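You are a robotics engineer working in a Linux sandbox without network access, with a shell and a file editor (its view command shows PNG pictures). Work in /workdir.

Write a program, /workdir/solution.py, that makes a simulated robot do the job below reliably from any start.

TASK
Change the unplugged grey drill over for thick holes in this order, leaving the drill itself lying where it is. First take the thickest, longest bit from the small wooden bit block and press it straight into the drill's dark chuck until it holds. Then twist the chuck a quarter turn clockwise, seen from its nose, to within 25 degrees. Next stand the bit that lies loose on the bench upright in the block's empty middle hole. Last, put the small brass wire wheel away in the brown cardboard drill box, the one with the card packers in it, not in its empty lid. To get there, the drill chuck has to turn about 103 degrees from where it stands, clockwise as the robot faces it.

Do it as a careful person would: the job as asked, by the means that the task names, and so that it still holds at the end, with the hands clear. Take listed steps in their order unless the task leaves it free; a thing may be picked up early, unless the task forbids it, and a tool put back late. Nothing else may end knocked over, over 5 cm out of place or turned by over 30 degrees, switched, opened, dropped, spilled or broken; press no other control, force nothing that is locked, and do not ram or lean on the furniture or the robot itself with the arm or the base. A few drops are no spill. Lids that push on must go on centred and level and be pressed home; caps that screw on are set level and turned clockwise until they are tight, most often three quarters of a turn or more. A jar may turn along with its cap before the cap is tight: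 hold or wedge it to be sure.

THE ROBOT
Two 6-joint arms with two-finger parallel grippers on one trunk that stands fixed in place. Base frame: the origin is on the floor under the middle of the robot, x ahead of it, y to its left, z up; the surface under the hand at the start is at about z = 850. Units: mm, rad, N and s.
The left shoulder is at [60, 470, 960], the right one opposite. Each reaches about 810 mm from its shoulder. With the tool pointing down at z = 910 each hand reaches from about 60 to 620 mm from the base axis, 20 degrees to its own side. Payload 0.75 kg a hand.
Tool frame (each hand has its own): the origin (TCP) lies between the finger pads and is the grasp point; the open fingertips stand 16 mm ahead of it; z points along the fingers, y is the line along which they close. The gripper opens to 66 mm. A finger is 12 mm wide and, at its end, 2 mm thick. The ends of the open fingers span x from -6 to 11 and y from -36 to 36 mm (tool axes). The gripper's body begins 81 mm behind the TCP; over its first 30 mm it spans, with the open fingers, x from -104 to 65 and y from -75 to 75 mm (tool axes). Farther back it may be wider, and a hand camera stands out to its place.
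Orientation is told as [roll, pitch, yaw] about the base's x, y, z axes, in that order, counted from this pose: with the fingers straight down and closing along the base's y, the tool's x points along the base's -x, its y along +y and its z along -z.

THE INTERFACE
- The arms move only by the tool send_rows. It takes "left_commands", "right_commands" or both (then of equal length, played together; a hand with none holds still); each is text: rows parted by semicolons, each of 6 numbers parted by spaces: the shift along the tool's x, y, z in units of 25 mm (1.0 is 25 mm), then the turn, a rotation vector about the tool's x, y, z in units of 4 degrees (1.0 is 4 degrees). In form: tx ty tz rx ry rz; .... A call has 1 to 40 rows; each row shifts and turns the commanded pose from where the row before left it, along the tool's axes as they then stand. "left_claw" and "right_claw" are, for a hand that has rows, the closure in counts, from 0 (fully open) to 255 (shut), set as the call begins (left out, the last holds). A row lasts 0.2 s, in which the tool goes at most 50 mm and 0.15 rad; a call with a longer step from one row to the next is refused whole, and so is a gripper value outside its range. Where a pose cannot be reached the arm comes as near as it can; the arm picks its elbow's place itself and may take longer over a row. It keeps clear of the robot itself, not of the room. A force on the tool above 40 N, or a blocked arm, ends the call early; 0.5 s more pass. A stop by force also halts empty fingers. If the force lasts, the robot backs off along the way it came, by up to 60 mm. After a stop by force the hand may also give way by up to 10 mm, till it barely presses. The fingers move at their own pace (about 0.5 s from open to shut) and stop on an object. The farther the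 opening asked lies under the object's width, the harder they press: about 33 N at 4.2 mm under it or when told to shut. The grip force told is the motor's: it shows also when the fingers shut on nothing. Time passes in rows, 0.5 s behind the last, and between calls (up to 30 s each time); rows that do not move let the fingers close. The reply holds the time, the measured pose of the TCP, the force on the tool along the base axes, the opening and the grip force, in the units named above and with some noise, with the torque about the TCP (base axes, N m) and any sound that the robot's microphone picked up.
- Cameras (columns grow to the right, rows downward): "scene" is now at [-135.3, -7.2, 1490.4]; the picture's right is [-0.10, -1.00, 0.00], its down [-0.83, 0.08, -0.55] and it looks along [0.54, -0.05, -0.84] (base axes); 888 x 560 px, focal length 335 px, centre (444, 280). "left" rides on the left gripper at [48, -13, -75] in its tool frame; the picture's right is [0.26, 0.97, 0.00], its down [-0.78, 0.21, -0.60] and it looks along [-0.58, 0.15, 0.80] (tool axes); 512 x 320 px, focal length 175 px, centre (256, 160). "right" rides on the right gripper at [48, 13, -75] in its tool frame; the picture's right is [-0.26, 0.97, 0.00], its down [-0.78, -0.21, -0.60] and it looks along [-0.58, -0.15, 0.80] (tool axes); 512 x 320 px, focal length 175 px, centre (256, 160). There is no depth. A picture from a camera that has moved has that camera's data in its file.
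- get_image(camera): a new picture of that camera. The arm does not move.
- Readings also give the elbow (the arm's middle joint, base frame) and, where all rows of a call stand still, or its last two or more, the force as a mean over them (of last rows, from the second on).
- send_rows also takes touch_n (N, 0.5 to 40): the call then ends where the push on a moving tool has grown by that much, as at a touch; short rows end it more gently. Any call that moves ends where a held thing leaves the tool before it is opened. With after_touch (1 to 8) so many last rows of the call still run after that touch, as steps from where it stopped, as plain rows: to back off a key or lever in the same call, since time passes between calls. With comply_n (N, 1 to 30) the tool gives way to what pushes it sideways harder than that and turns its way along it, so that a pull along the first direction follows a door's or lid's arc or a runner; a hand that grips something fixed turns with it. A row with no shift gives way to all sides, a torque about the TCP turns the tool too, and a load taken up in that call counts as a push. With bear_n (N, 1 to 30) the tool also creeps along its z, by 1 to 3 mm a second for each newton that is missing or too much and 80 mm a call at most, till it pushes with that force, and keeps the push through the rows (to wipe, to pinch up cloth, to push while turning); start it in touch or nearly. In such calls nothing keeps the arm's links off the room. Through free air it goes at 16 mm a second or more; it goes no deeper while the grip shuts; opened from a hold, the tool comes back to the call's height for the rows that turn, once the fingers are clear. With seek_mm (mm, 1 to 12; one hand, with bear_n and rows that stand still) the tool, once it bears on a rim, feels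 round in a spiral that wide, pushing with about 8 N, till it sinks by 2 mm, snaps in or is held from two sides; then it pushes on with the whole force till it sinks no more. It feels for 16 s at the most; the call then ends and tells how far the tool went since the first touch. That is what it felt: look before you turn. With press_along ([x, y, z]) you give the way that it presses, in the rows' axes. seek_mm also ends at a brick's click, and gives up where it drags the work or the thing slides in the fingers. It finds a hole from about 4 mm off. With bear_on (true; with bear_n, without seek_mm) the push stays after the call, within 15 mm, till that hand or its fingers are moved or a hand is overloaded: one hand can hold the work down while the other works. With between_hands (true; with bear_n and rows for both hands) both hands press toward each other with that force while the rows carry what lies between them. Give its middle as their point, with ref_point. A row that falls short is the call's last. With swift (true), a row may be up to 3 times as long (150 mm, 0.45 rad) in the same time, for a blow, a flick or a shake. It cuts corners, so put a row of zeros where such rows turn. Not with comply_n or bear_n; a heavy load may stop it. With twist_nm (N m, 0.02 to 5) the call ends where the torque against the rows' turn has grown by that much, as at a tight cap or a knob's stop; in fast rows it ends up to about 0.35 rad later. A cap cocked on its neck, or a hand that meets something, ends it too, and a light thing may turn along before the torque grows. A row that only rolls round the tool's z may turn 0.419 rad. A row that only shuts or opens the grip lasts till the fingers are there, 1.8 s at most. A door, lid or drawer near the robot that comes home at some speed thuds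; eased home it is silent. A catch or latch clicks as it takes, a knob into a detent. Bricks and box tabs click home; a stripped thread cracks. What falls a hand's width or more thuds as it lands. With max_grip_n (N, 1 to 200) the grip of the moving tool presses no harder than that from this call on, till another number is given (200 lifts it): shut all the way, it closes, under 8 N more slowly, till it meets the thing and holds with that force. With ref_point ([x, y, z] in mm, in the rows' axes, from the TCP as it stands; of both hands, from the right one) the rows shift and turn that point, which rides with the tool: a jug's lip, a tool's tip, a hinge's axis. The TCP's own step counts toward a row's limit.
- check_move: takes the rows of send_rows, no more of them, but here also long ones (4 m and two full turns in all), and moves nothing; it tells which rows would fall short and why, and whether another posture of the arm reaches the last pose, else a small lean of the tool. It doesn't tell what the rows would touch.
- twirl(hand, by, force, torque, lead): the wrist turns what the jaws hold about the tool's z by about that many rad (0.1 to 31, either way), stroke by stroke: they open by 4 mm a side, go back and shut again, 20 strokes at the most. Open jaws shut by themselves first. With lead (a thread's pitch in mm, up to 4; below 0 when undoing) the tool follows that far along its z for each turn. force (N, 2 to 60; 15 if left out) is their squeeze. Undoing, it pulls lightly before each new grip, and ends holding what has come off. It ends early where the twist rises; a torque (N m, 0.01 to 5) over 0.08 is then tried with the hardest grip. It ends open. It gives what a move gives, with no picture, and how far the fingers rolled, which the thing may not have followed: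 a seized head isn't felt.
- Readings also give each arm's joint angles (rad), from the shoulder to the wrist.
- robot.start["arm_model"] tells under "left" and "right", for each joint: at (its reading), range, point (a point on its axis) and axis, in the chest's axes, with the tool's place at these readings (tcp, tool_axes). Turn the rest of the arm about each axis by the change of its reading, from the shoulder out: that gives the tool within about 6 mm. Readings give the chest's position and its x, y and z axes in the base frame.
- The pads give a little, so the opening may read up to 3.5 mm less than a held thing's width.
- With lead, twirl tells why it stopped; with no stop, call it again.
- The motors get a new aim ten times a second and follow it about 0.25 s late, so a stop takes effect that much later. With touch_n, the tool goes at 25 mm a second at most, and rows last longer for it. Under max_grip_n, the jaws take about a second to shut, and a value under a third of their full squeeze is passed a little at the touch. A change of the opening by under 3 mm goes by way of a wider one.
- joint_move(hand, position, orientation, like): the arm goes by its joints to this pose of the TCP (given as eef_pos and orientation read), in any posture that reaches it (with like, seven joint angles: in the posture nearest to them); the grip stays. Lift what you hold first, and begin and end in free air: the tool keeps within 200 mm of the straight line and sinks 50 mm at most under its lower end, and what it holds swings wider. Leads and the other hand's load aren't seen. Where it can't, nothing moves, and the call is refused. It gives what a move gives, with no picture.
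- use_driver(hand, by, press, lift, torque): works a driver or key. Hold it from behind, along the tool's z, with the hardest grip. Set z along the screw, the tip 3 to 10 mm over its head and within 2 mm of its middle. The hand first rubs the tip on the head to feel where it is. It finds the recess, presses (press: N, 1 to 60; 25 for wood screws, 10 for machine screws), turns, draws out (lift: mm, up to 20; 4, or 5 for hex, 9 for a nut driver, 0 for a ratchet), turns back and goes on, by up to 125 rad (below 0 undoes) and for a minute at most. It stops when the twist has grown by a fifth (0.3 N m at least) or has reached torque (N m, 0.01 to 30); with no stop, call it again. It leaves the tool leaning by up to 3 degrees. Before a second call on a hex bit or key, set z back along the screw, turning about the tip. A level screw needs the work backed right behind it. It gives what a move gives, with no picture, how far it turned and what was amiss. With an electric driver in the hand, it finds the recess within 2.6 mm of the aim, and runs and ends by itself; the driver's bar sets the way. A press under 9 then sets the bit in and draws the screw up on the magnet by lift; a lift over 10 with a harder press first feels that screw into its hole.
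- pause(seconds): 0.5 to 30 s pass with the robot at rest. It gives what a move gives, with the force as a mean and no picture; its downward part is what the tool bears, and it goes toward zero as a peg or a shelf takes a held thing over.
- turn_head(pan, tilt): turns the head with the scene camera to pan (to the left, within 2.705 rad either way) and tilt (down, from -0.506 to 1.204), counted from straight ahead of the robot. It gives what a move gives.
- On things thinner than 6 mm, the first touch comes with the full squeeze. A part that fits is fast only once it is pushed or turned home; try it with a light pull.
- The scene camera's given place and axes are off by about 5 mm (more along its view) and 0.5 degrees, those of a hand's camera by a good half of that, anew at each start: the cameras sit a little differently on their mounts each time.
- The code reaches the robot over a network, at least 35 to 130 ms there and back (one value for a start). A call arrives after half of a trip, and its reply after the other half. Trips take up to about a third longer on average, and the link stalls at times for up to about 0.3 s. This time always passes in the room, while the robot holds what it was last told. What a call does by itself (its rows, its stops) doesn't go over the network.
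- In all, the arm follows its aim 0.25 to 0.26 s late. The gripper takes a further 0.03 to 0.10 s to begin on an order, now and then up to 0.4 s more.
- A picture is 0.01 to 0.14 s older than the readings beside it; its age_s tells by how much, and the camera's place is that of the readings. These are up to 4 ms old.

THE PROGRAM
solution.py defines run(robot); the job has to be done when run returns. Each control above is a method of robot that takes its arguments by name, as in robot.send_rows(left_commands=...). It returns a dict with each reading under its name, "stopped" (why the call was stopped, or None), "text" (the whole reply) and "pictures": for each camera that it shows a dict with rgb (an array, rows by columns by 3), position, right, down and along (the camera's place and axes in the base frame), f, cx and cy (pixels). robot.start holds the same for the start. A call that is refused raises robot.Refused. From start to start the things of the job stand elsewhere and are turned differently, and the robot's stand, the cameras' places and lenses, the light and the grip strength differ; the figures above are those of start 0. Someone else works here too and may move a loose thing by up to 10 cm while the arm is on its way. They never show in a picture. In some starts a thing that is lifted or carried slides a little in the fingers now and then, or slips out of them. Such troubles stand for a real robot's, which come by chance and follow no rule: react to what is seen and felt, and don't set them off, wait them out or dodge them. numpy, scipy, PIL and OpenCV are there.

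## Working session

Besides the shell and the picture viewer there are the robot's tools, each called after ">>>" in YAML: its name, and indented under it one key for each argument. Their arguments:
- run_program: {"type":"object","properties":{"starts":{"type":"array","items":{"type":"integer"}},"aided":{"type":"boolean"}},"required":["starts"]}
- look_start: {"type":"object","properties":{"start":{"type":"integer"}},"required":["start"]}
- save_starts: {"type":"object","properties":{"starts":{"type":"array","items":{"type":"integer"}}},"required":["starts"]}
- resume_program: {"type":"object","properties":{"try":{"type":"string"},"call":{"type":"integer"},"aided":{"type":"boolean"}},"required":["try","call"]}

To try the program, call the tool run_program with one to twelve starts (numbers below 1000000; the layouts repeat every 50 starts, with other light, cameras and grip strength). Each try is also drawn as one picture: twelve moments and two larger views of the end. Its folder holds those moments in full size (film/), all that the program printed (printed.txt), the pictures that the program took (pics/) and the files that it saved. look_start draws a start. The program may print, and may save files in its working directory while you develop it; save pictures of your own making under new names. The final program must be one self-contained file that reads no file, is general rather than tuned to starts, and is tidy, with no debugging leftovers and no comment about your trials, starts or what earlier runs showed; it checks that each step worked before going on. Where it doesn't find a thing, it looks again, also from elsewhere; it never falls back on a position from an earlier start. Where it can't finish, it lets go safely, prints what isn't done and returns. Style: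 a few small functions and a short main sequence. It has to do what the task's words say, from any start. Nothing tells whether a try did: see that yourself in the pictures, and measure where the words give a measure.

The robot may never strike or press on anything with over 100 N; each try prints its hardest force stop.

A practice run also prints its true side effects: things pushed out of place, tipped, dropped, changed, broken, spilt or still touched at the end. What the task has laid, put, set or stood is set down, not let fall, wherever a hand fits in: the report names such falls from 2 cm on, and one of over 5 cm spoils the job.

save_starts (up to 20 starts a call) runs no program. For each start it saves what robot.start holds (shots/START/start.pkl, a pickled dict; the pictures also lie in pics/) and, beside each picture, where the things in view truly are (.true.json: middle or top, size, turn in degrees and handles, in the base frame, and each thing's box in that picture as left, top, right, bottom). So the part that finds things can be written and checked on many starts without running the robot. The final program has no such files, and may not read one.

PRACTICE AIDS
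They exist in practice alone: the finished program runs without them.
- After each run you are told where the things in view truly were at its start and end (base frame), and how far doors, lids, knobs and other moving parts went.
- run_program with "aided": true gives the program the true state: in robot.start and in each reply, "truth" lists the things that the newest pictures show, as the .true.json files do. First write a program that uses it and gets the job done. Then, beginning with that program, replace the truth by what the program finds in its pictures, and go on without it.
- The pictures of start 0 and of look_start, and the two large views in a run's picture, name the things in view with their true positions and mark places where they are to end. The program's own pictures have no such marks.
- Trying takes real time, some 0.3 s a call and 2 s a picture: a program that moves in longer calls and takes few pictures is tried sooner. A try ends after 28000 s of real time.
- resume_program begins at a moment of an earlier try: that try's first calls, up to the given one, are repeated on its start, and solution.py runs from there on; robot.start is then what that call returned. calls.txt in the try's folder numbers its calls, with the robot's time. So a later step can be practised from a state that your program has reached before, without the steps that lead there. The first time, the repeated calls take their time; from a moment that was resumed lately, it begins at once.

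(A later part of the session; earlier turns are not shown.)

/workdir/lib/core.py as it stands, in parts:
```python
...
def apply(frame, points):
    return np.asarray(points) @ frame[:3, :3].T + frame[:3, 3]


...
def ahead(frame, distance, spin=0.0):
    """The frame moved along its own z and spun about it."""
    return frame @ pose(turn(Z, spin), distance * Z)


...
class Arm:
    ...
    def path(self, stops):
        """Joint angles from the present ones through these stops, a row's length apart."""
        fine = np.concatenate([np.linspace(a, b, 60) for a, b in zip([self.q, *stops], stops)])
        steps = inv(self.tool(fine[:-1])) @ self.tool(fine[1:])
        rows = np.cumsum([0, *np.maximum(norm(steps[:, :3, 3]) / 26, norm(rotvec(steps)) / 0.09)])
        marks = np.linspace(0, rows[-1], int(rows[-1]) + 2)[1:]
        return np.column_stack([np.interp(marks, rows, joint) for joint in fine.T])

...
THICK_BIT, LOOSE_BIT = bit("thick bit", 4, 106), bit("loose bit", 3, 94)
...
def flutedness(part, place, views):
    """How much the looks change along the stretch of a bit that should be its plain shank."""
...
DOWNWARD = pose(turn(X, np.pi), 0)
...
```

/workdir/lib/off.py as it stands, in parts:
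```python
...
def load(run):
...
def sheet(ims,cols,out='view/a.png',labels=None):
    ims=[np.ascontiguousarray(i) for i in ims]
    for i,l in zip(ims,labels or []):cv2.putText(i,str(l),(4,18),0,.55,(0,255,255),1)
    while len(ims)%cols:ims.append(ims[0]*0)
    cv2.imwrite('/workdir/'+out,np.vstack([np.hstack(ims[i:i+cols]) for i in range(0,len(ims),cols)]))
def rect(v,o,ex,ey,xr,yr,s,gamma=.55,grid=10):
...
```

```bash
cd /workdir; grep -v -E "\] (press)" runs/020_start2/out.txt | cut -c1-190 | tail -n +12
```

```text
[  43   112 cpu  34 v18] fit#11 bit block [ 369.8 -375.3  879.9] d [-0.4  0.1 -0.1] c 0.96 [1.07 0.91 0.89] err [-0.2 -0.3 -0.1]
[  43   112 cpu  34 v18] fit#12 thick bit [ 328.2 -369.3  858.2] d [ 0.   0.1 -0.3] c 0.64 [0.45 0.63 0.69] err [ 0.  -0.4  0.2]
[  43   112 cpu  34 v18] fit#13 thick bit [ 411.2 -381.   857.6] d [-0.2 -0.1  0.2] c 0.11 [0.1  0.11 0.12] err [ 81.7 -11.3  -0.4]
[  43   112 cpu  35 v18] choose take right clear [22 21 46 43 94 99 69 99] q [ 0.79  0.3   1.85 -0.61  1.57  2.37] []
[  46   123 cpu  37 v19] fit#14 thick bit [ 328.1 -369.3  858.1] d [0.1 0.  0.1] c 0.59 [0.44 0.61 0.67 0.54] err [ 0.  -0.4  0.1]
[  55   132 cpu  37 v19] settle right 8 [0.3 0.6 0.1] 
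[  56   134 cpu  37 v19] grip right 6.8
[  57   136 cpu  37 v19] choose gauge right clear [76 82 84 99 73 83 99 99 86] q [ 1.38  0.44  1.76 -1.28  0.6  -0.43] []
[  67   171 cpu  41 v23] fit#15 thick bit [44.4 -0.  37.7] d [ 1.  -0.  -1.4] c 0.51 [0.68 0.63 0.44 0.04] err [-1.5 -1.  -0.5]
[  67   171 cpu  41 v23] fit#16 thick bit [44.5 -0.1 37.8] d [-0.  -0.   0.2] c 0.51 [ 0.69  0.63  0.47 -0.  ] err [-1.3 -1.2 -0.3]
[  71   181 cpu  43 v25] fit#17 drill [358.6 -18.7 883.5] d [-0.2 -0.5  0.2] c 0.96 [1.02 0.86] err [-1.4  0.2  0.5]
[  71   181 cpu  43 v25] choose chuck_thick_bit right clear [20 23 36 50 26 27 99 98  4] q [ 1.22  0.58  1.65 -1.05  0.57 -0.87] [np.float64(0.4363323129985824)]
[  72   183 cpu  43 v25] choose chuck_thick_bit left clear [ 1  9 22 22 89 99 40 99] q [-0.97  0.87  0.96 -0.03  0.97 -1.  ] []
[  83   196 cpu  43 v25] settle left 8 [ 1.3 -1.8  3.7] 
[  84   197 cpu  43 v25] grip left 30.2
[  88   201 cpu  43 v25] settle right 3 [-0.6  0.1  0.6] drill [ 370 -375  865] 172.0 0
[  90   201 cpu  44 v27] fit#18 thick bit [45.2 -0.  38.3] d [0.1 0.  0.8] c 0.72 [0.72] err [-0.9  1.7 -0.4]
[  90   201 cpu  45 v27] fit#19 drill [358.5 -18.5 883.8] d [ 0.3 -0.1 -0. ] c 0.72 [0.97 0.85 0.14 0.09] err [-1.5 -1.6 -0.2]
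Trying to press the thick bit into the chuck: the drill is no longer where it was
[  96   210 cpu  45 v27] let go left drill [387 -17 884] -0.4  twisted 0.0
[  96   210 cpu  45 v27] choose gauge right clear [76 82 84 99 74 84 99 99 86] q [ 1.37  0.43  1.77 -1.27  0.57 -0.45] []
[ 105   233 cpu  49 v31] fit#20 thick bit [44.8  0.2 36.2] d [ 1.5  0.3 -0.8] c 0.67 [0.72 0.55 0.61 0.67] err [-1.3  0.7 -2. ]
[ 105   233 cpu  49 v31] fit#21 thick bit [44.8  0.1 36.3] d [-0.1 -0.1  0.1] c 0.67 [0.72 0.61 0.54 0.64] err [-1.2  0.7 -2.1]
[ 109   243 cpu  51 v33] fit#22 drill [358.4 -15.9 883.8] d [ 0.3 -2.8 -0.2] c 0.95 [1.01 0.84] err [-1.6  0.9 -0.2]
[ 109   243 cpu  51 v33] choose chuck_thick_bit right clear [19 22 35 49 25 26 99 97  4] q [ 1.23  0.6   1.63 -1.04  0.6  -0.86] [np.float64(0.4363323129985824)]
[ 110   245 cpu  51 v33] choose chuck_thick_bit left clear [ 1  9 18 18 86 99 99 99] q [-0.9   0.9   0.92 -0.28  1.04 -0.79] []
[ 121   257 cpu  51 v33] settle left 8 [ 0.4 -0.8  2.7] 
[ 122   259 cpu  51 v33] grip left 30.6
[ 124   261 cpu  51 v33] settle right 1 [0.2 0.4 0.7] drill [ 370 -375  865] 172.0 0
[ 126   261 cpu  52 v35] fit#23 thick bit [45.3  0.4 36.8] d [-0.1  0.2  0.6] c 0.71 [0.71] err [-2.8  0.3 -0.1]
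[ 126   261 cpu  53 v35] fit#24 drill [358.2 -15.9 883.7] d [-0.1 -0.  -0.2] c 0.78 [0.99 0.83 0.4  0.34] err [-1.8 -0.1 -0.3]
[ 126   261 cpu  53 v35] fit#25 chuck [357.7 -15.4 883.8] d [ 0.1 -0.5 -0.5] c 0.40 [0.39 0.4 ] err [-2.3  0.4 -0.2]
[ 126   261 cpu  53 v35] fit#26 thick bit [45.1  0.1 36.7] d [-0.1 -0.1  0.4] c 0.67 [0.46 0.48 0.76 0.63] err [-3.1  0.  -0.2]
[ 128   265 cpu  53 v35] settle right 2 [-0.1 -0.2  0.1] drill [ 370 -375  865] 172.0 0
   [call 133 heard: snap]
[ 147   282 cpu  53 v35] let go right drill [387 -16 884] -1.0  twisted 0.0
[ 150   287 cpu  53 v35] let go left drill [387 -16 884] -1.1  twisted 0.0
[ 155   300 cpu  55 v37] fit#27 drill [358.3 -15.6 884.4] d [0.6 0.2 0.6] c 0.80 [0.66 0.87] err [-0.7  0.3  0.4]
[ 155   300 cpu  55 v37] fit#28 thick bit [370.8 -15.6 884.6] d [ 0.2 -0.2 -0.5] c 0.50 [0.52 0.46] err [-1.2 -0.6  0.7]
[ 155   300 cpu  55 v37] DONE chuck_thick_bit thick [319 -14 884] 88.0 90 drill [387 -16 884] -1.1  medium [ 316 -230  853] -90.0 90 drill [ 370 -375  865] 172.0 0 wire [249 142 874] 158.0 0
[ 155   300 cpu  56 v37] choose twist_chuck right clear [ 9  3 19 19 42 88 96 99] q [ 0.81  0.57  1.38  0.45  0.77 -2.51] [0.4232423436086249]
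[ 162   312 cpu  56 v37] settle right 4 [-0.3  0.1  0.3] 
[ 163   314 cpu  56 v37] grip right 32.4
[ 164   316 cpu  56 v37] settle right 0 [-0.3  0.3  0.3] 
[ 167   320 cpu  56 v37] let go right drill [387 -16 884] -25.5  twisted 24.2
[ 168   320 cpu  57 v38] fit#29 drill [358.9 -15.1 884.2] d [-0.2 -0.6  0.5] c 1.00 [1.] err [-0.1 -0.3  0.2]
[ 168   320 cpu  58 v38] choose twist_chuck right clear [ 9  4 19 19 42 88 96 99] q [ 0.81  0.57  1.38  0.44  0.77 -2.48] [np.float64(0.42355818454787497)]
[ 179   335 cpu  58 v38] settle right 8 [0.1 0.3 1.1] 
[ 180   336 cpu  58 v38] grip right 32.4
[ 181   339 cpu  58 v38] settle right 0 [ 0.   0.1 -0.1] 
[ 184   343 cpu  58 v38] let go right drill [387 -16 884] -49.6  twisted 48.3
[ 185   343 cpu  59 v39] fit#30 drill [358.4 -15.3 884.2] d [-0.1  0.2 -0.4] c 1.01 [1.01] err [-0.6  0.5  0.2]
[ 185   343 cpu  59 v39] choose twist_chuck right clear [ 9  4 19 19 42 88 96 99] q [ 0.81  0.57  1.38  0.45  0.77 -2.49] [np.float64(0.4251003605867395)]
[ 195   356 cpu  59 v39] settle right 7 [0.1 0.  0.4] 
[ 196   358 cpu  59 v39] grip right 32.3
[ 197   360 cpu  59 v39] settle right 0 [-0.2  0.5  0.4] 
[ 200   365 cpu  59 v39] let go right drill [387 -16 884] -73.8  twisted 72.4
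[ 201   365 cpu  60 v40] fit#31 drill [358.4 -14.8 884.1] d [-0.1 -0.4  0. ] c 1.01 [1.01] err [-0.6 -0.1  0.1]
[ 201   365 cpu  61 v40] choose twist_chuck right clear [ 9  3 19 19 42 88 95 99] q [ 0.81  0.57  1.38  0.45  0.76 -2.49] [np.float64(0.42987973935609913)]
[ 212   379 cpu  61 v40] settle right 8 [0.  0.3 2.4] 
[ 213   380 cpu  61 v40] grip right 31.8
[ 214   383 cpu  61 v40] settle right 0 [-0.2  0.3 -0.1] 
[ 217   387 cpu  61 v40] let go right drill [387 -16 884] -98.2  twisted 96.9
[ 218   387 cpu  62 v41] fit#32 drill [358.4 -15.1 884.1] d [ 0.   0.3 -0.1] c 0.97 [0.97] err [-0.6 -0.4  0.1]
[ 222   394 cpu  64 v43] fit#33 drill [357.7 -15.  883.7] d [-0.3 -0.1 -0.7] c 0.62 [0.51 0.68] err [-1.3 -0.2 -0.2]
[ 222   394 cpu  64 v43] fit#34 thick bit [370.7 -15.4 883.7] d [-0.   0.1 -0.1] c 0.52 [0.6  0.42] err [-1.3  0.2 -0.8]
[ 222   394 cpu  64 v43] DONE twist_chuck thick [319 -14 884] -92.0 90 drill [387 -16 884] -98.2  medium [ 316 -230  853] -90.0 90 drill [ 370 -375  865] 172.0 0 wire [249 142 874] 158.0 0
[ 226   406 cpu  66 v45] fit#35 loose bit [ 361.8 -229.9  853.1] d [ 0.  -0.5 -0.1] c 0.62 [0.62 0.59] err [-1.2 -0.2  0.1]
[ 226   406 cpu  66 v45] choose take right clear [ 0  0 38 38 48 32 99 99] q [0.6  0.48 1.56 0.27 1.39 0.53] []
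[ 229   414 cpu  67 v46] fit#36 loose bit [ 268.7 -230.4  852.8] d [-0.4  0.2 -0.9] c 0.60 [0.63 0.5  0.62] err [-0.3  0.1 -0.3]
[ 238   423 cpu  67 v46] settle right 8 [-0.4  0.2 -0.7] 
[ 239   425 cpu  67 v46] grip right 5.2
[ 240   427 cpu  67 v46] choose gauge right clear [99 99 99 99 99 99 99 99 99] q [ 1.19  0.23  1.61 -0.14  0.54 -1.68] []
[ 248   458 cpu  73 v50] fit#37 loose bit [46.7  0.6 27. ] d [ 2.5  0.6 -2.1] c 0.46 [0.57 0.49 0.34 0.3 ] err [-3.6 -1.5 -2.7]
[ 248   458 cpu  73 v50] fit#38 loose bit [46.6  0.6 27. ] d [-0.  -0.  -0.1] c 0.46 [0.56 0.48 0.34 0.29] err [-3.7 -1.4 -2.6]
[ 253   474 cpu  76 v52] fit#39 bit block [ 369.1 -375.   879.7] d [ 0.7 -0.2 -0.3] c 1.12 [1.21 1.  ] err [-0.9  0.1 -0.3]
[ 253   474 cpu  76 v52] choose stand_loose_bit right clear [20 20 26 35 61 99 30 75  1] q [-0.57  0.24  2.35  1.39  1.29 -2.57] [np.float64(5.061454830783556)]
[ 256   481 cpu  77 v52] settle right 1 [ 0.   0.  -0.4] drill [ 370 -375  865] 172.0 0
[ 257   481 cpu  78 v53] fit#40 loose bit [46.4  1.  27. ] d [-0.1  0.4 -0.2] c 0.33 [0.33] err [-1.1 -1.2  3.4]
[ 257   481 cpu  78 v53] fit#41 bit block [ 370.  -374.8  879.7] d [-0.8 -0.3  0. ] c 0.88 [0.88] err [-0.   0.2 -0.3]
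[ 266   490 cpu  78 v53] settle right 9 [-0.1 -0.  -0.1] drill [ 370 -375  865] 172.0 0
[ 269   493 cpu  78 v53] settle right 3 [-1.5 -1.  -4.9] drill [ 370 -375  865] 172.0 0
[ 271   494 cpu  78 v53] settle right 2 [ 0.8 -0.5  0.1] drill [ 370 -375  865] 172.0 0
[ 272   494 cpu  79 v54] fit#42 loose bit [46.6  0.5 27.2] d [-0.1 -0.   0.1] c 0.36 [0.36] err [-1.5 -1.9  2.6]
[ 272   494 cpu  79 v54] fit#43 bit block [ 369.8 -374.8  879.7] d [0.2 0.1 0. ] c 0.93 [0.93] err [-0.2  0.2 -0.3]
[ 288   509 cpu  80 v54] settle right 16 [ 0.7 -0.4  0.7] drill [ 370 -375  865] 172.0 0
[ 290   510 cpu  80 v54] settle right 2 [ 0.5 -0.4  0. ] drill [ 370 -375  865] 172.0 0
[ 291   512 cpu  80 v54] settle right 0 [ 1.1 -0.5 -0.7] drill [ 370 -374  865] 172.0 0
[ 294   517 cpu  80 v54] let go right drill [387 -16 884] -98.2  twisted 96.9
[ 298   527 cpu  82 v56] fit#44 bit block [ 369.  -373.3  879.6] d [ 0.9 -1.4 -0.1] c 0.97 [1.05 0.87] err [-1.   0.6 -0.4]
[ 298   527 cpu  82 v56] fit#45 loose bit [ 369.1 -373.3  859.6] d [-0.1  0.  -2. ] c 0.55 [0.59 0.43] err [-0.2 -0.3  1.5]
[ 298   527 cpu  82 v56] DONE stand_loose_bit thick [319 -14 884] -92.0 90 drill [387 -16 884] -98.2  medium [ 372 -372  905] 5.0 176 drill [ 370 -374  865] 172.0 0 wire [249 142 874] 158.0 
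[ 302   541 cpu  85 v58] fit#46 wire wheel [246.7 141.8 892. ] d [-0.9  0.3 -0.1] c 0.33 [0.28 0.36] err [-1.3 -0.4 -2. ]
[ 302   541 cpu  85 v58] choose take left clear [24 24 33 34 99 99 87 99] q [-0.83  0.45  1.53 -0.45  1.38  2.21] []
[ 305   550 cpu  86 v59] fit#47 wire wheel [247.1 142.2 891.8] d [ 0.5  0.1 -0.2] c 0.31 [0.28 0.28 0.34] err [-1.4 -0.1 -2.2]
[ 308   554 cpu  86 v59] settle left 2 [ 0.  -0.2  0.6] 
[ 309   556 cpu  86 v59] grip left 47.9
[ 312   563 cpu  88 v60] fit#48 drill box [616.7 259.6 924.6] d [-0.6  0.4 -0.4] c 0.61 [0.61] err [-2.  -0.1  0.6]
[ 312   563 cpu  88 v60] choose box_wheel left clear [13 13 22 45 26  2 99 99  3] q [-0.14  1.06  0.58 -0.58  1.55 -1.45] []
[ 318   581 cpu  88 v60] settle left 3 [ -4.1  -0.5 -19.9] drill [ 370 -374  865] 172.0 0
[ 321   586 cpu  88 v60] let go left drill [387 -16 884] -98.2  twisted 96.9
[ 325   592 cpu  90 v62] fit#49 wire wheel [599.2 255.2 876.8] d [-0.2 12.1  1.3] c 0.34 [0.28 0.37] err [-2.6 -1.3 -0.9]
[ 325   592 cpu  90 v62] DONE box_wheel thick [319 -14 884] -92.0 90 drill [387 -16 884] -98.2  medium [ 372 -372  905] 5.0 176 drill [ 370 -374  865] 172.0 0 wire [595 241 867] 45.0 60
The job is done.
[ 327   607 cpu  91 v62] END real 933 s
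```

View /workdir/runs/020_start2/film.png

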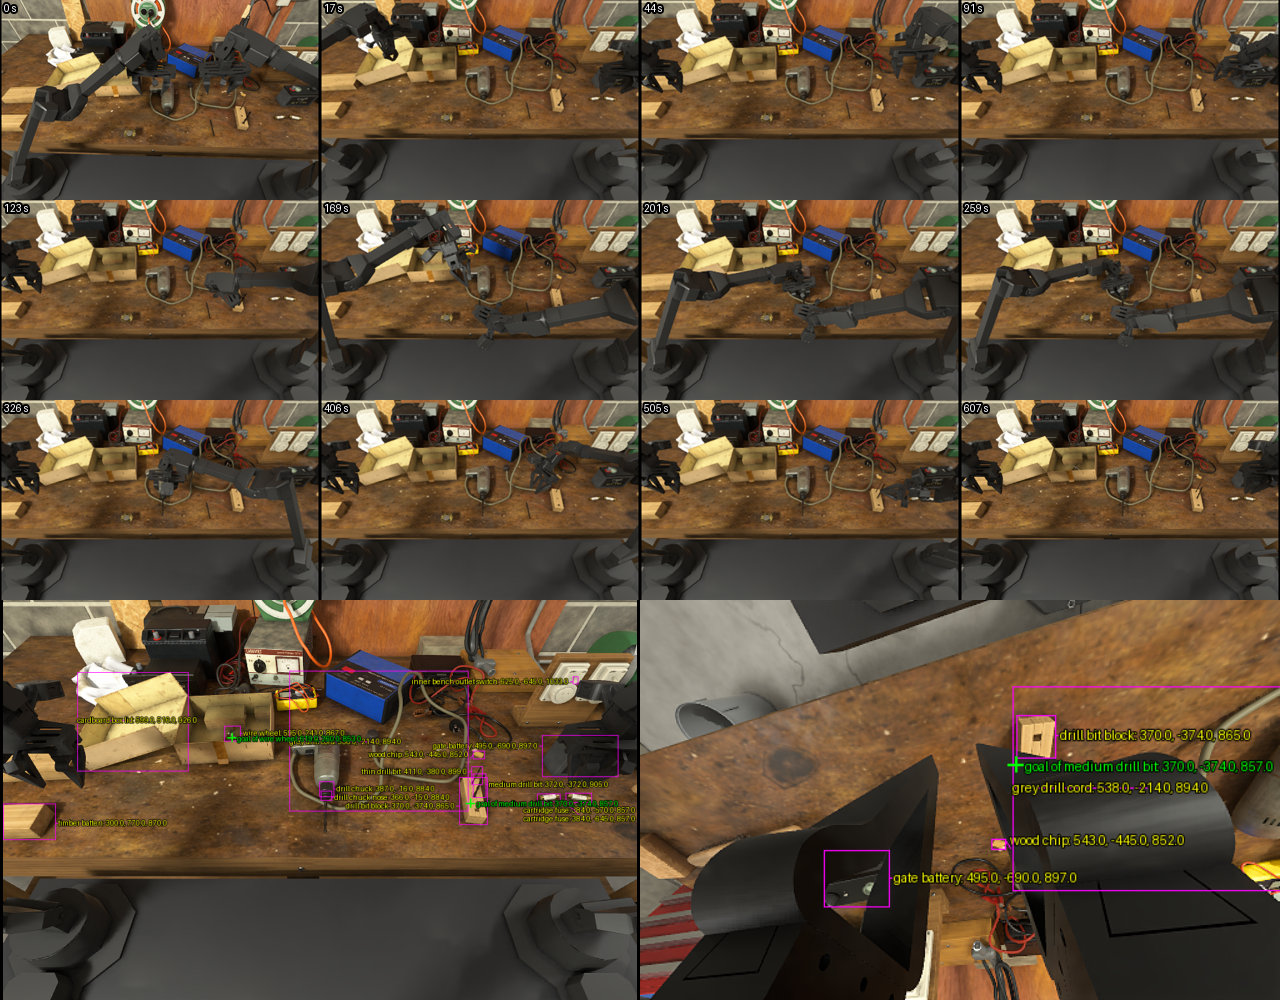

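```bash
cd /workdir; grep -v -E "\] (press)" runs/020_start0/out.txt | cut -c1-170 | sed -e 's/np.float64//' -e 's/cpu *[0-9]* //' | tail -n +13
```

```text
[  36    70 v15] fit#12 wire wheel [ 736.5 -338.1  880.1] d [ 7.2 -1.6  1.5] c 0.05 [0.   0.   0.   0.05] err [ 347.3 -554.2   -2.3]
[  36    70 v15] fit#13 wire wheel [738.7 -34.8 874.1] d [ 2.6  4.  -2.4] c 0.08 [0.   0.   0.15 0.  ] err [ 361.1 -223.4  -11.4]
[  36    70 v15] fit#14 drill box [619.9 212.4 924.9] d [-4.1  0.7  0.9] c 0.52 [0.58 0.05 0.44 0.46] err [1.1 2.7 0.9]
[  36    70 v15] fit#15 drill box [619.5 212.4 924.9] d [ 4.5 -0.7  0.9] c 0.52 [0.57 0.06 0.43 0.44] err [0.6 2.8 0.9]
[  36    70 v15] fit#16 drill box [ 621.  -332.4  925.5] d [12.5 -2.   1.5] c 0.01 [0.   0.   0.09 0.03] err [   2.  -542.3    1.5]
[  36    70 v15] fit#17 drill box [ 621.  -332.2  925.7] d [-12.7   2.    1.7] c 0.02 [0.   0.   0.09 0.03] err [   2.1 -542.1    1.7]
[  42   106 v18] fit#18 bit block [ 482.  -371.5  880.7] d [ 0.  -0.2  0.1] c 0.59 [0.63 0.54 0.56] err [6.1 2.5 0.7]
[  42   106 v18] fit#19 thick bit [ 509.1 -403.7  858.6] d [0.  0.  0.1] c 0.38 [0.33 0.38 0.35] err [6.5 2.1 0.6]
[  42   106 v18] fit#20 thick bit [ 455.2 -339.2  858.7] d [ 0.   0.2 -0. ] c 0.09 [0.03 0.14 0.08] err [-49.9  67.1   0.7]
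[  42   106 v18] choose take right clear [21 21 45 43 94 99 69 99] q [-0.21  0.48  1.59  1.    1.19 -1.87] []
[  45   119 v19] fit#21 thick bit [ 509.2 -403.6  858.2] d [ 0.  -0.1  0.4] c 0.35 [0.33 0.39 0.36 0.28] err [6.5 2.3 0.2]
[  49   124 v19] settle right 3 [-0.1  0.1  0.1] 
[  50   125 v19] grip right 6.7
[  51   128 v19] choose gauge right clear [76 82 84 99 73 83 99 99 86] q [ 1.38  0.44  1.76 -1.32  0.63 -0.42] []
[  59   154 v23] fit#22 thick bit [46.3 -0.3 40.1] d [ 0.4 -0.3  1.6] c 0.50 [0.55 0.37 0.47 0.5 ] err [ 3.2  1.  -0.1]
[  59   154 v23] fit#23 thick bit [46.3 -0.4 40.2] d [-0.1 -0.   0.1] c 0.51 [0.55 0.39 0.46 0.51] err [3.3 0.9 0. ]
[  63   168 v25] fit#24 drill [353.3 -60.9 875.2] d [ 1.6 -0.4  0.3] c 0.73 [0.7  0.72] err [4.8 2.6 1.9]
[  63   168 v25] choose chuck_thick_bit right clear [ 4  7 19 31 28 19 87 76  4] q [ 1.32  0.71  1.52 -1.01  1.04 -0.68] [(0.3490658503988659)]
[  64   171 v25] choose chuck_thick_bit left clear [ 6  9 21 14 70  3 41 99] q [-1.    0.97  0.83 -0.15  0.91 -0.59] []
[  71   186 v25] settle left 4 [ 0.  -0.4  0.6] 
[  72   187 v25] grip left 32.3
[  74   190 v25] settle right 1 [-0.1  0.2  0.7] drill [ 475 -373  865] -51.0 0
[  76   190 v27] fit#25 thick bit [46.6  0.2 40.3] d [0.1 0.6 0.3] c 0.49 [0.49] err [ 4.2  1.2 -0.9]
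[  76   190 v27] fit#26 drill [353.4 -60.7 875.3] d [ 0.1 -0.2  0.1] c 0.55 [0.69 0.73 0.16 0.25] err [4.9 0.8 1. ]
[  76   190 v27] fit#27 chuck [353.7 -60.  875. ] d [-0.3 -0.8 -0.1] c 0.31 [0.3  0.31] err [5.2 1.5 0.7]
[  76   190 v27] fit#28 thick bit [46.5  0.2 40. ] d [0.3 0.6 0. ] c 0.47 [0.42 0.49 0.42 0.49] err [ 3.9  1.2 -0.9]
[  80   194 v27] settle right 4 [0.2 0.3 0.1] drill [ 475 -373  865] -51.0 0
   [call 87 heard: snap]
[ 101   213 v27] let go right drill [381 -66 877] 24.0  twisted 0.0
[ 104   218 v27] let go left drill [382 -65 877] 23.2  twisted 0.0
[ 109   231 v29] fit#29 drill [359.6 -55.5 874.7] d [-0.7 -6.3  3.8] c 0.63 [0.65 0.56] err [4.3 1.6 0.4]
[ 109   231 v29] fit#30 thick bit [372.7 -59.4 875.7] d [-0.3  0.3  0.7] c 0.41 [0.34 0.45] err [ 5.1  1.4 -0.5]
[ 109   231 v29] DONE chuck_thick_bit thick [317 -46 871] 77.0 95 drill [382 -65 877] 23.2  medium [ 316 -280  853] -90.0 90 drill [ 475 -373  865] -51.0 0 wire [
[ 109   231 v29] choose twist_chuck right clear [ 7  7 13 24 47 42 48 99] q [ 1.05  0.51  1.51 -0.48  0.83 -1.46] [0.5643231248114999]
[ 113   242 v29] settle right 1 [ 0.  -0.1 -0.5] 
[ 114   243 v29] grip right 32.3
[ 115   246 v29] settle right 0 [ 0.1 -0.  -0.2] 
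[ 118   251 v29] let go right drill [381 -65 877] -8.7  twisted 32.2
[ 119   251 v30] fit#31 drill [359.1 -56.1 874.9] d [ 0.2  0.7 -0.3] c 0.71 [0.71] err [3.8 1.1 0.6]
[ 119   251 v30] choose twist_chuck right clear [ 7  8 13 24 48 42 48 99] q [ 1.05  0.51  1.51 -0.48  0.82 -1.47] [(0.5653077474071904)]
[ 129   264 v30] settle right 7 [ 0.  -0.1 -0.4] 
[ 130   266 v30] grip right 32.2
[ 131   269 v30] settle right 0 [-0.   0.5  0.8] 
[ 134   273 v30] let go right drill [382 -65 877] -41.4  twisted 64.5
[ 135   273 v31] fit#32 drill [359.1 -56.1 874.8] d [-0.1 -0.  -0. ] c 0.71 [0.71] err [3.8 1.2 0.5]
[ 135   273 v31] choose twist_chuck right clear [ 9  9 14 24 49 42 49 99] q [ 1.06  0.57  1.39 -0.45  0.98 -1.53] [(0.2838673706361635)]
[ 143   285 v31] settle right 5 [ 0.2 -0.1 -0.1] 
[ 144   287 v31] grip right 32.2
[ 145   289 v31] settle right 0 [ 0.5 -1.   0.3] 
[ 148   294 v31] let go right drill [382 -64 877] -55.4  twisted 80.3
[ 149   294 v32] fit#33 drill [359.  -56.1 874.9] d [ 0.1  0.  -0.1] c 0.71 [0.71] err [3.8 1.5 0.6]
[ 149   294 v32] choose twist_chuck right clear [ 8  9 12 24 48 42 48 99] q [ 1.06  0.56  1.41 -0.45  0.95 -1.58] [(0.290658056699983)]
[ 160   307 v32] settle right 8 [-0.1 -0.6  0.6] 
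[ 161   308 v32] grip right 32.5
[ 162   310 v32] settle right 0 [ 0.  -0.7  0.5] 
[ 165   315 v32] let go right drill [382 -61 877] -72.5  twisted 97.2
[ 166   315 v33] fit#34 drill [358.6 -55.  875. ] d [ 0.2 -0.9 -0.6] c 0.74 [0.74] err [3.5 2.  0.7]
[ 170   323 v35] fit#35 drill [358.9 -54.9 875. ] d [-0.1 -0.2  0.3] c 0.64 [0.44 0.72] err [3.8 2.1 0.7]
[ 170   323 v35] fit#36 thick bit [370.1 -56.6 876.1] d [-0.   0.1 -1.6] c 0.46 [0.48 0.42] err [2.9 1.9 0. ]
[ 170   323 v35] DONE twist_chuck thick [315 -51 871] -105.0 95 drill [382 -61 877] -72.5  medium [ 316 -280  853] -90.0 90 drill [ 475 -373  865] -51.0 0 wire [3
[ 174   333 v37] fit#37 loose bit [ 368.7 -278.4  853.5] d [0.1 0.6 1. ] c 0.52 [0.55 0.46] err [5.7 1.4 0.5]
[ 174   333 v37] choose take right clear [ 0  0 38 38 79 53 99 99] q [ 0.8   0.04  2.14 -0.34  0.79 -2.08] []
[ 177   340 v38] fit#38 loose bit [ 368.7 -278.3  853.4] d [-0.  -0.2  0. ] c 0.52 [0.55 0.46 0.51] err [5.7 1.5 0.6]
[ 184   347 v38] settle right 6 [-0.  -0.2 -0.5] 
[ 185   349 v38] grip right 4.6
[ 186   351 v38] choose gauge right clear [99 99 99 99 99 99 99 99 99] q [ 1.11  0.29  1.55 -0.06  0.57 -1.82] []
[ 194   377 v42] fit#39 loose bit [55.5 -0.8 34.9] d [-1.8 -0.8  0.9] c 0.40 [0.58 0.26 0.4  0.3 ] err [ 4.5  0.6 -0.1]
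[ 194   377 v42] fit#40 loose bit [55.4 -0.7 34.9] d [-0.   0.1 -0.1] c 0.40 [0.59 0.23 0.39 0.31] err [ 4.4  0.6 -0.2]
[ 199   392 v44] fit#41 bit block [ 481.1 -371.   881. ] d [-1.1 -0.4  0.3] c 0.50 [0.4  0.59] err [6.1 2.1 1. ]
[ 199   392 v44] choose stand_loose_bit right clear [27 31 46 38 70 99 39 82  1] q [-0.4   0.42  2.03  1.49  1.26 -2.41] [(1.2217304763960306)]
[ 202   400 v44] settle right 1 [-0.2 -0.4 -0.6] drill [ 475 -373  865] -51.0 0
[ 203   400 v45] fit#42 loose bit [55.1 -0.5 34.9] d [-0.1  0.2 -0.3] c 0.45 [0.45] err [ 7.3  4.  -0.7]
[ 203   400 v45] fit#43 bit block [ 478.  -372.   880.9] d [-1.1 -3.  -0.1] c 0.47 [0.47] err [3.1 1.1 0.9]
[ 219   414 v45] settle right 16 [-0.5 -0.   0.2] drill [ 475 -373  865] -51.0 0
[ 222   416 v45] settle right 3 [-0.3 -0.1 -2.2] drill [ 475 -373  865] -51.0 0
[ 224   418 v45] settle right 2 [ 0.9 -0.4  0.6] drill [ 475 -373  865] -51.0 0
[ 225   418 v46] fit#44 loose bit [55.1 -0.5 34.7] d [ 0.   0.2 -0.3] c 0.43 [0.43] err [ 7.2  3.1 -0.6]
[ 225   418 v46] fit#45 bit block [ 480.2 -371.5  880.4] d [ 1.   2.  -0.5] c 0.51 [0.51] err [5.3 1.6 0.4]
[ 241   432 v46] settle right 16 [ 0.  -0.6 -0. ] drill [ 475 -373  865] -51.0 0
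[ 244   434 v46] settle right 3 [-1.   0.2 -2.4] drill [ 475 -373  865] -51.0 0
[ 246   436 v46] settle right 2 [0.9 0.  1. ] drill [ 475 -373  865] -51.0 0
[ 247   436 v47] fit#46 loose bit [55.4 -0.5 34.9] d [-0.   0.2 -0. ] c 0.45 [0.45] err [ 8.4  3.3 -0.4]
[ 247   436 v47] fit#47 bit block [ 480.9 -371.2  880.3] d [ 0.2  0.7 -0.2] c 0.61 [0.61] err [5.9 1.9 0.3]
[ 260   447 v47] settle right 13 [-0.1 -0.1  0.1] drill [ 475 -373  865] -51.0 0
[ 263   449 v47] settle right 3 [-0.  -0.1 -2.9] drill [ 475 -373  865] -51.0 0
[ 267   453 v47] settle right 4 [ 0.7 -0.5  0.4] drill [ 475 -373  865] -51.0 0
[ 268   453 v48] fit#48 loose bit [55.5 -0.4 34.9] d [-0.   0.3  0. ] c 0.44 [0.44] err [7.6 4.1 0. ]
[ 268   453 v48] fit#49 bit block [ 481.7 -370.6  880.2] d [ 0.1  1.  -0. ] c 0.61 [0.61] err [6.7 2.4 0.2]
[ 284   466 v48] settle right 16 [ 0.2 -0.1  0.4] drill [ 475 -373  865] -51.0 0
[ 287   469 v48] settle right 3 [-1.   0.1 -2.7] drill [ 475 -373  865] -51.0 0
[ 290   471 v48] settle right 3 [0.6 0.4 0.8] drill [ 475 -373  865] -51.0 0
[ 291   471 v49] fit#50 loose bit [55.5 -0.6 34.9] d [0.  0.1 0.1] c 0.46 [0.46] err [ 7.2  3.5 -0.8]
[ 291   471 v49] fit#51 bit block [ 481.  -371.1  880. ] d [-0.  -0.8 -0.2] c 0.57 [0.57] err [ 6.   1.9 -0. ]
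[ 298   477 v49] settle right 7 [ 0.1 -0.2 -0.2] drill [ 475 -373  865] -51.0 0
[ 301   480 v49] settle right 3 [-1.1  0.  -3. ] drill [ 475 -373  865] -51.0 0
[ 303   482 v49] settle right 2 [ 0.9 -0.3  0.4] drill [ 475 -373  865] -51.0 0
[ 304   482 v50] fit#52 loose bit [55.7 -0.7 35. ] d [ 0.  -0.   0.3] c 0.42 [0.42] err [ 8.2  4.  -0.5]
[ 304   482 v50] fit#53 bit block [ 481.9 -370.3  880.2] d [-0.   1.2  0.2] c 0.63 [0.63] err [7.  2.7 0.2]
[ 309   486 v50] settle right 5 [-0.1 -0.   0.2] drill [ 475 -373  865] -51.0 0
[ 312   489 v50] settle right 3 [-0.5  0.  -2.6] drill [ 475 -373  865] -51.0 0
[ 314   490 v50] settle right 2 [ 0.4 -0.3 -0.3] drill [ 475 -373  865] -51.0 0
[ 315   490 v51] fit#54 loose bit [55.8 -0.5 35. ] d [0.  0.2 0.4] c 0.48 [0.48] err [ 8.2  4.4 -0.7]
[ 315   490 v51] fit#55 bit block [ 481.9 -370.5  880.2] d [ 0.1 -0.1  0. ] c 0.59 [0.59] err [7.  2.6 0.2]
[ 331   504 v51] settle right 16 [-0.3  0.  -0. ] drill [ 475 -373  865] -51.0 0
[ 334   507 v51] settle right 3 [-1.3  0.4 -2.6] drill [ 475 -373  865] -51.0 0
Trying to stand the loose bit in the block's middle hole: the loose bit does not find the hole
[ 340   515 v51] let go left drill [382 -61 877] -72.5  twisted 97.2
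[ 340   515 v51] choose gauge right clear [99 99 99 99 99 99 99 99 99] q [ 1.1   0.28  1.56 -0.03  0.58 -1.86] []
[ 346   537 v54] choose inspect left clear [46 32 99 38 40 99 19 99] q [-1.08  0.31  1.42  0.22  0.81 -2.12] []
[ 348   543 v55] fit#56 loose bit [55.9 -0.7 31.1] d [ 3.7  0.  -0.9] c 0.38 [0.64 0.49 0.26 0.11] err [ 2.5  0.3 -1.2]
[ 348   543 v55] fit#57 loose bit [55.7 -0.7 31.1] d [-0.1  0.  -0.1] c 0.38 [0.64 0.44 0.28 0.12] err [ 2.3  0.3 -1.2]
[ 353   557 v57] fit#58 bit block [ 481.5 -370.3  881. ] d [-0.4 -0.2  0.8] c 0.59 [0.57 0.61] err [6.6 2.8 1. ]
[ 353   557 v57] choose stand_loose_bit right clear [27 30 43 34 63 99 31 73  1] q [-0.41  0.47  2.04  1.54  1.3  -2.48] [(1.2217304763960306)]
[ 356   564 v57] settle right 1 [ 0.7 -0.4 -0.8] drill [ 475 -373  865] -51.0 0
[ 357   564 v58] fit#59 loose bit [55.7 -0.2 31.1] d [-0.   0.5 -0. ] c 0.38 [0.38] err [7.8 3.3 0.2]
[ 357   564 v58] fit#60 bit block [ 480.8 -373.8  880.8] d [ 2.3 -2.9 -0.1] c 0.44 [0.44] err [ 5.8 -0.8  0.8]
[ 360   567 v58] settle right 3 [0.2 0.1 0. ] drill [ 475 -373  865] -51.0 0
[ 363   570 v58] settle right 3 [-1.1 -0.2 -2.8] drill [ 475 -373  865] -51.0 0
[ 366   572 v58] settle right 3 [ 0.5 -0.3  0.6] drill [ 475 -373  865] -51.0 0
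[ 367   572 v59] fit#61 loose bit [55.9 -0.1 31.2] d [-0.   0.6  0.2] c 0.46 [0.46] err [ 8.3  3.3 -0.1]
[ 367   572 v59] fit#62 bit block [ 480.5 -374.1  880.8] d [ 0.  -0.4 -0.1] c 0.42 [0.42] err [ 5.5 -1.   0.8]
[ 383   586 v59] settle right 16 [-0.4  0.5  0.6] drill [ 475 -373  865] -51.0 0
[ 386   588 v59] settle right 3 [-0.7 -0.1 -3.1] drill [ 475 -373  865] -51.0 0
[ 388   590 v59] settle right 2 [ 0.6 -0.3  1.1] drill [ 475 -373  865] -51.0 0
[ 389   590 v60] fit#63 loose bit [55.9 -0.1 31.1] d [0.1 0.5 0.2] c 0.42 [0.42] err [ 7.6  2.7 -0.6]
[ 389   590 v60] fit#64 bit block [ 481.  -373.4  880.7] d [-0.2  0.9 -0.1] c 0.44 [0.44] err [ 6.  -0.3  0.7]
[ 395   595 v60] settle right 6 [ 0.1 -0.1  0.2] drill [ 475 -373  865] -51.0 0
[ 398   598 v60] settle right 3 [-0.7 -0.6 -2.8] drill [ 475 -372  865] -51.0 0
[ 400   599 v60] settle right 2 [ 0.2 -0.2  0.9] drill [ 475 -373  865] -51.0 0
[ 401   599 v61] fit#65 loose bit [56.1 -0.3 31.4] d [-0.1  0.3  0.5] c 0.42 [0.42] err [8.3 3.5 0.2]
[ 401   599 v61] fit#66 bit block [ 480.9 -373.6  880.6] d [ 0.1 -0.2 -0.1] c 0.44 [0.44] err [ 6.  -0.5  0.6]
[ 417   613 v61] settle right 16 [-1.  -0.3 -1. ] drill [ 475 -373  865] -51.0 0
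[ 420   615 v61] settle right 3 [-1.1  0.8 -2.8] drill [ 475 -373  865] -51.0 0
[ 423   618 v61] settle right 3 [ 0.8 -0.5  0.4] drill [ 475 -373  865] -51.0 0
[ 424   618 v62] fit#67 loose bit [56.1 -0.7 31.3] d [-0.  -0.   0.4] c 0.36 [0.36] err [ 8.   3.5 -0.5]
[ 424   618 v62] fit#68 bit block [ 480.6 -373.6  880.6] d [-0.2 -0.3 -0. ] c 0.42 [0.42] err [ 5.7 -0.6  0.6]
[ 425   619 v62] settle right 1 [ 0.1  0.  -0.1] drill [ 475 -373  865] -51.0 0
[ 428   622 v62] settle right 3 [-1.2  0.5 -3.1] drill [ 475 -372  865] -51.0 0
[ 430   623 v62] settle right 2 [ 0.8 -0.5  0.4] drill [ 475 -372  865] -51.0 0
[ 431   623 v63] fit#69 loose bit [56.2 -0.5 31.2] d [0.1 0.1 0.5] c 0.44 [0.44] err [ 8.3  2.9 -0.2]
[ 431   623 v63] fit#70 bit block [ 481.3 -370.5  880.3] d [-2.   2.6 -0.3] c 0.53 [0.53] err [6.4 1.6 0.3]
[ 447   637 v63] settle right 16 [ 0.2 -0.2  0.7] drill [ 475 -372  865] -51.0 0
[ 450   639 v63] settle right 3 [-1.3  0.3 -3.2] drill [ 475 -372  865] -51.0 0
[ 452   641 v63] settle right 2 [ 1.1 -0.   0.7] drill [ 475 -372  865] -51.0 0
[ 453   641 v64] fit#71 loose bit [56.3 -0.5 31.3] d [-0.   0.2  0.6] c 0.44 [0.44] err [ 8.4  3.3 -0.3]
[ 453   641 v64] fit#72 bit block [ 480.8 -369.9  879.9] d [-0.7 -0.  -0.4] c 0.52 [0.52] err [ 5.9  2.2 -0.1]
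[ 469   654 v64] settle right 16 [ 1.  -0.5  1. ] drill [ 475 -372  865] -51.0 0
[ 471   656 v64] settle right 2 [ 0.1 -0.6  0.7] drill [ 474 -372  865] -51.0 0
[ 472   658 v64] settle right 0 [ 0.2 -0.  -0. ] drill [ 473 -371  865] -51.0 0
[ 475   662 v64] let go right drill [382 -61 877] -72.5  twisted 97.2
[ 479   672 v66] fit#73 bit block [ 479.5 -369.1  880.2] d [-1.5 -0.5  0.3] c 0.56 [0.67 0.45] err [6.6 2.  0.2]
[ 479   672 v66] fit#74 loose bit [ 479.6 -368.9  858.2] d [-0.1  0.   0. ] c 0.36 [0.37 0.32] err [6.8 2.1 0.2]
[ 479   672 v66] DONE stand_loose_bit thick [315 -51 871] -105.0 95 drill [382 -61 877] -72.5  medium [ 473 -371  905] 127.0 0 drill [ 473 -371  865] -51.0 0 wire
[ 483   681 v68] fit#75 wire wheel [393.  200.5 892.9] d [-0.9 -0.9 -0.3] c 0.27 [0.33 0.19] err [ 4.9  2.3 -0.9]
[ 483   681 v68] choose take left clear [26 34 53 64 86 99 73 99] q [-0.96  0.51  1.49  0.64  1.27 -2.13] []
[ 486   685 v69] fit#76 wire wheel [393.4 200.1 892.5] d [-0.   0.5 -0.4] c 0.21 [0.28 0.21 0.12] err [ 5.1  1.8 -1.3]
Trying to put the wire wheel in the drill box: the wire wheel is no longer where it was
[ 490   691 v69] let go right drill [382 -61 877] -72.5  twisted 97.2
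[ 494   696 v69] let go left drill [382 -61 877] -72.5  twisted 97.2
[ 498   704 v71] fit#77 wire wheel [393.9 199.9 892.9] d [-0.4  1.  -0.2] c 0.23 [0.14 0.31] err [ 2.2  1.9 -1.1]
[ 498   704 v71] choose take left clear [31 29 64 61 45 58 99 99] q [-0.46  0.36  1.69 -0.6   0.94 -1.76] []
[ 501   709 v72] fit#78 wire wheel [393.6 200.1 893. ] d [ 0.1 -0.3  0.1] c 0.23 [0.11 0.31 0.24] err [ 1.8  2.  -1. ]
[ 504   714 v72] settle left 2 [ 0.1 -0.1  0.3] 
[ 505   715 v72] grip left 48.2
[ 508   721 v73] fit#79 drill box [619.1 219.4 926.2] d [-0.2  7.1  1.2] c 0.41 [0.41] err [0.2 9.7 2.2]
[ 508   721 v73] choose box_wheel left clear [15 15 47 17  9 99 15 99  4] q [-0.23  0.93  0.81 -0.56  1.3   1.45] []
[ 513   735 v73] settle left 3 [-1.   0.8 -1.5] drill [ 473 -371  865] -51.0 0
[ 516   739 v73] let go left drill [382 -61 877] -72.5  twisted 97.2
[ 520   747 v75] fit#80 wire wheel [603.1 214.2 877.1] d [ 0.5 13.7 -3. ] c 0.26 [0.13 0.36] err [ 2.6  2.3 -1.2]
[ 520   747 v75] DONE box_wheel thick [315 -51 871] -105.0 95 drill [382 -61 877] -72.5  medium [ 473 -371  905] 127.0 0 drill [ 473 -371  865] -51.0 0 wire [594 
The job is done.
[ 522   766 v75] END real 1308 s
```

```bash
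cd /workdir; cat > /tmp/a.py <<'E'
import sys;sys.path.insert(0,'/workdir/lib')
from off import *
R,D=load('020_start2');F=D['extra']['fits']
f=F[35];p=f['result'];V=[R.views[i] for i in F[36]['ids']]
ends=p,ahead(p,-94)@DOWNWARD
print([[round(flutedness(LOOSE_BIT,e,[v]),2) for v in V] for e in ends])
ims=[rect(v,apply(p,[0,0,-47]),X,-Y,(-60,60),(-12,12),10,grid=0) for v in V]
sheet(ims,1)
E
python3 /tmp/a.py
```

```text
[[np.float64(2.35), np.float64(1.36), np.float64(1.27)], [0, np.float64(3.56), np.float64(6.33)]]
```

View /workdir/view/a.png

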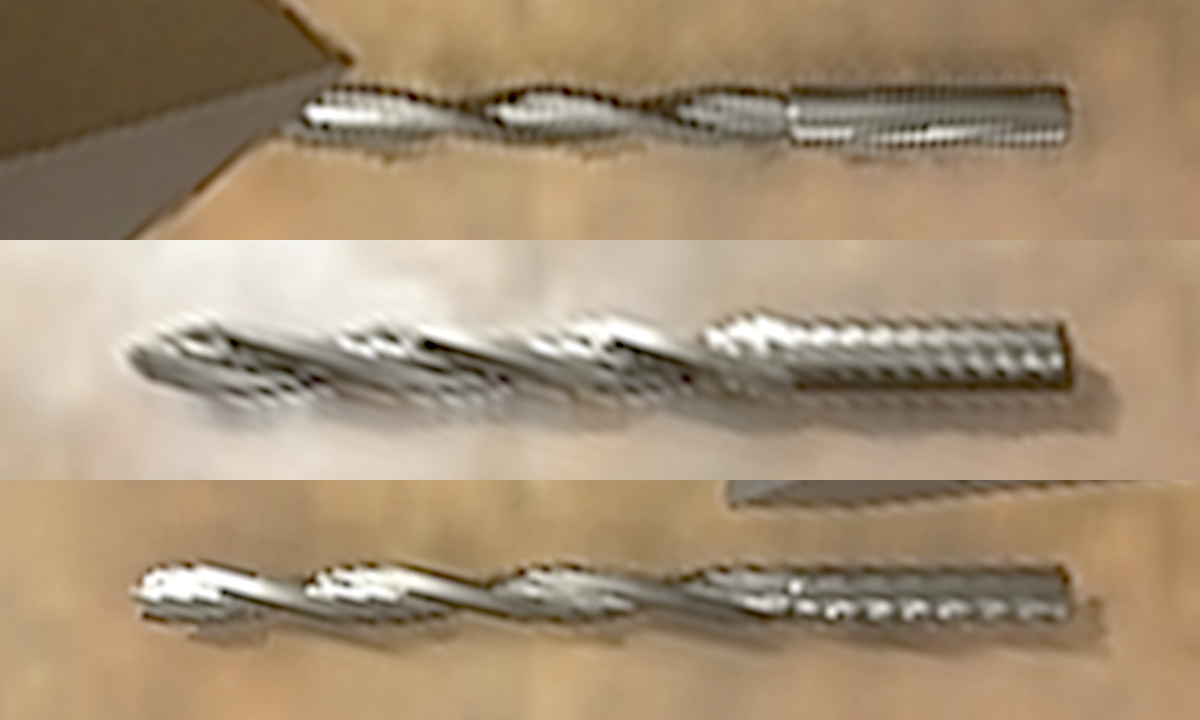

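```bash
cd /workdir; for s in 0 2; do grep -E "\] press|heard" runs/020_start$s/out.txt | sed -e 's/^\[ *\([0-9]*\)[^]]*\]/\1/' -e 's/  */ /g' | cut -c1-170; echo; done
```

```text
81 press right [ 0. -0. 0.] at [353.6 -60.5 875.2] gap [ 0.9 0.2 -0.1] F [-3.9, -11.2, -1.1] thick [301 -42 871] 72.0 95
82 press right [ 2. -1. 0.] at [357.3 -62.4 875.1] gap [-1.6 1.7 0.1] F [1.3, 16.2, -3.1] thick [304 -45 870] 73.0 95
83 press right [ 2. -1. 0.] at [360.9 -64.2 875.7] gap [-1.5 2. -0.1] F [0.4, 11.5, -6.2] thick [308 -46 871] 74.0 96
84 press left [-1. 0. -0.] at [381.8 -68. 878.1] gap [-2.8 -1.9 0.7] F [7.8, -8.3, 1.2] drill [378 -69 877] 14.8 
85 press right [ 2. -1. 0.] at [365.1 -63.4 876.2] gap [-0.8 2.3 -1.1] F [-6.1, -9.6, 3.0] thick [312 -46 871] 74.0 93
86 press left [-1. 0. -0.] at [382.9 -66.1 878.3] gap [-3.9 -3.8 0.5] F [-0.4, 5.3, -4.0] drill [381 -68 878] 15.6 
 [call 87 heard: snap]
87 press right [ 2. -1. 0.] at [370. -62.9 875.4] gap [-1.6 2.5 0.2] F [-6.3, -14.3, 4.6] thick [317 -46 871] 76.0 95
88 press left [-1. 0. -0.] at [383.9 -65. 876.7] gap [-4.9 -4.9 2.2] F [-2.6, 13.9, 1.0] drill [382 -67 876] 14.7 
89 press right [ 1. -0. 0.] at [372. -62.9 873.7] gap [-0.7 2.9 0.4] F [-5.6, -15.4, 5.9] thick [319 -46 869] 79.0 96
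90 press left [-0. 0. -0.] at [385.7 -63.7 876.6] gap [-6.7 -6.2 2.3] F [9.6, -4.2, 3.5] drill [383 -65 876] 13.5 
91 press right [ 0. -0. 0.] at [373.2 -62.3 874.2] gap [ 0.3 3.5 -0.1] F [-7.6, -19.5, 7.6] thick [320 -45 869] 78.0 96
92 press left [-0. 0. -0.] at [386.9 -63.1 876.1] gap [-7.9 -6.8 2.8] F [5.4, 1.2, 1.3] drill [385 -65 876] 15.7 
93 press right [-4. 1. -0.] at [374.2 -59.6 873.8] gap [ 0.6 1.3 -0.2] F [-1.7, -13.2, 8.5] thick [321 -43 869] 77.0 96
94 press left [ 2. -1. 0.] at [388.1 -61.2 875. ] gap [-9.1 -8.8 3.8] F [0.7, 8.6, -1.2] drill [385 -63 876] 18.0 
95 press right [-4. 1. -0.] at [375.5 -57.3 874. ] gap [ 0.2 1.1 -1.6] F [-1.8, -18.0, 7.0] thick [322 -41 869] 76.0 96
96 press left [ 2. -1. 0.] at [389.2 -60.9 875. ] gap [-10.2 -9.1 3.9] F [0.4, 10.0, -0.8] drill [387 -62 877] 21.0 
97 press right [ 0. -0. 0.] at [375.8 -56.8 874. ] gap [ 0.5 1.1 -1.6] F [-7.8, -18.8, 7.5] thick [323 -40 870] 76.0 96
98 press left [-0. 0. -0.] at [389.6 -60.8 875.1] gap [-10.6 -9.2 3.8] F [3.1, 7.9, -1.3] drill [387 -62 877] 20.4 

129 press right [ 0. -0. -0.] at [358.3 -15.4 883.6] gap [0.6 0. 0.3] F [-4.8, -8.9, 2.2] thick [309 -14 884] 88.0 90
130 press right [ 2. -0. -0.] at [362.5 -16.4 883.4] gap [-2.1 1. 0.4] F [-4.3, -10.8, 2.1] thick [314 -15 883] 89.0 90
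131 press right [ 2. -0. -0.] at [365.2 -16.5 883.4] gap [-0.7 0.9 0.4] F [-6.0, -10.0, 2.3] thick [316 -15 884] 90.0 90
132 press left [-1. 0. 0.] at [385.8 -16.2 880.8] gap [-0.1 -0. 0.1] F [3.4, -2.4, -0.4] drill [387 -16 883] -1.0 
 [call 133 heard: snap]
133 press right [ 2. -0. -0.] at [368.4 -15.8 883.6] gap [-1.2 0.2 0.1] F [-5.6, -6.0, 3.5] thick [319 -14 884] 88.0 90
134 press left [-1. 0. 0.] at [385.7 -15.9 881. ] gap [-0. -0.4 0. ] F [-8.6, 12.5, 0.2] drill [387 -16 884] -1.0 
135 press right [ 1. -0. -0.] at [368.2 -15.4 883.7] gap [0.3 0.1 0.1] F [-2.8, -0.9, 2.3] thick [319 -14 884] 88.0 90
136 press left [-0. 0. 0.] at [385.7 -15.9 881. ] gap [-0. -0.4 0. ] F [-2.2, 4.3, 4.1] drill [387 -16 884] -1.0 
137 press right [ 0. -0. -0.] at [368.2 -15.5 883.5] gap [-0. 0.2 0.3] F [1.8, -1.8, -4.0] thick [319 -14 883] 88.0 90
138 press left [-0. 0. 0.] at [385.7 -16. 880.9] gap [-0. -0.3 0.1] F [-7.6, 9.0, 3.4] drill [387 -16 884] -1.0 
139 press right [-4. 0. 0.] at [368.2 -15.7 883.6] gap [-0. 0.2 0.1] F [5.5, 4.5, -4.2] thick [319 -14 884] 88.0 90
140 press left [ 2. -0. -0.] at [385.6 -16. 881. ] gap [ 0. -0.2 0. ] F [-10.1, 9.5, -0.9] drill [387 -16 884] -0.9 
141 press right [-4. 0. 0.] at [368. -15.4 883.5] gap [ 0.2 -0. 0.3] F [4.9, 1.9, -1.8] thick [319 -14 883] 89.0 90
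142 press left [ 2. -0. -0.] at [385.6 -16. 880.9] gap [ 0.1 -0.3 0.1] F [-14.0, 13.5, 0.0] drill [387 -16 883] -1.1 
143 press right [ 0. -0. -0.] at [368.2 -15.4 883.5] gap [-0.2 -0. 0.2] F [0.5, 1.5, -2.2] thick [319 -14 883] 88.0 90
144 press left [-0. 0. 0.] at [385.7 -16.1 880.9] gap [-0. -0.2 0.1] F [-1.2, 2.9, 2.8] drill [387 -16 884] -1.0 
```

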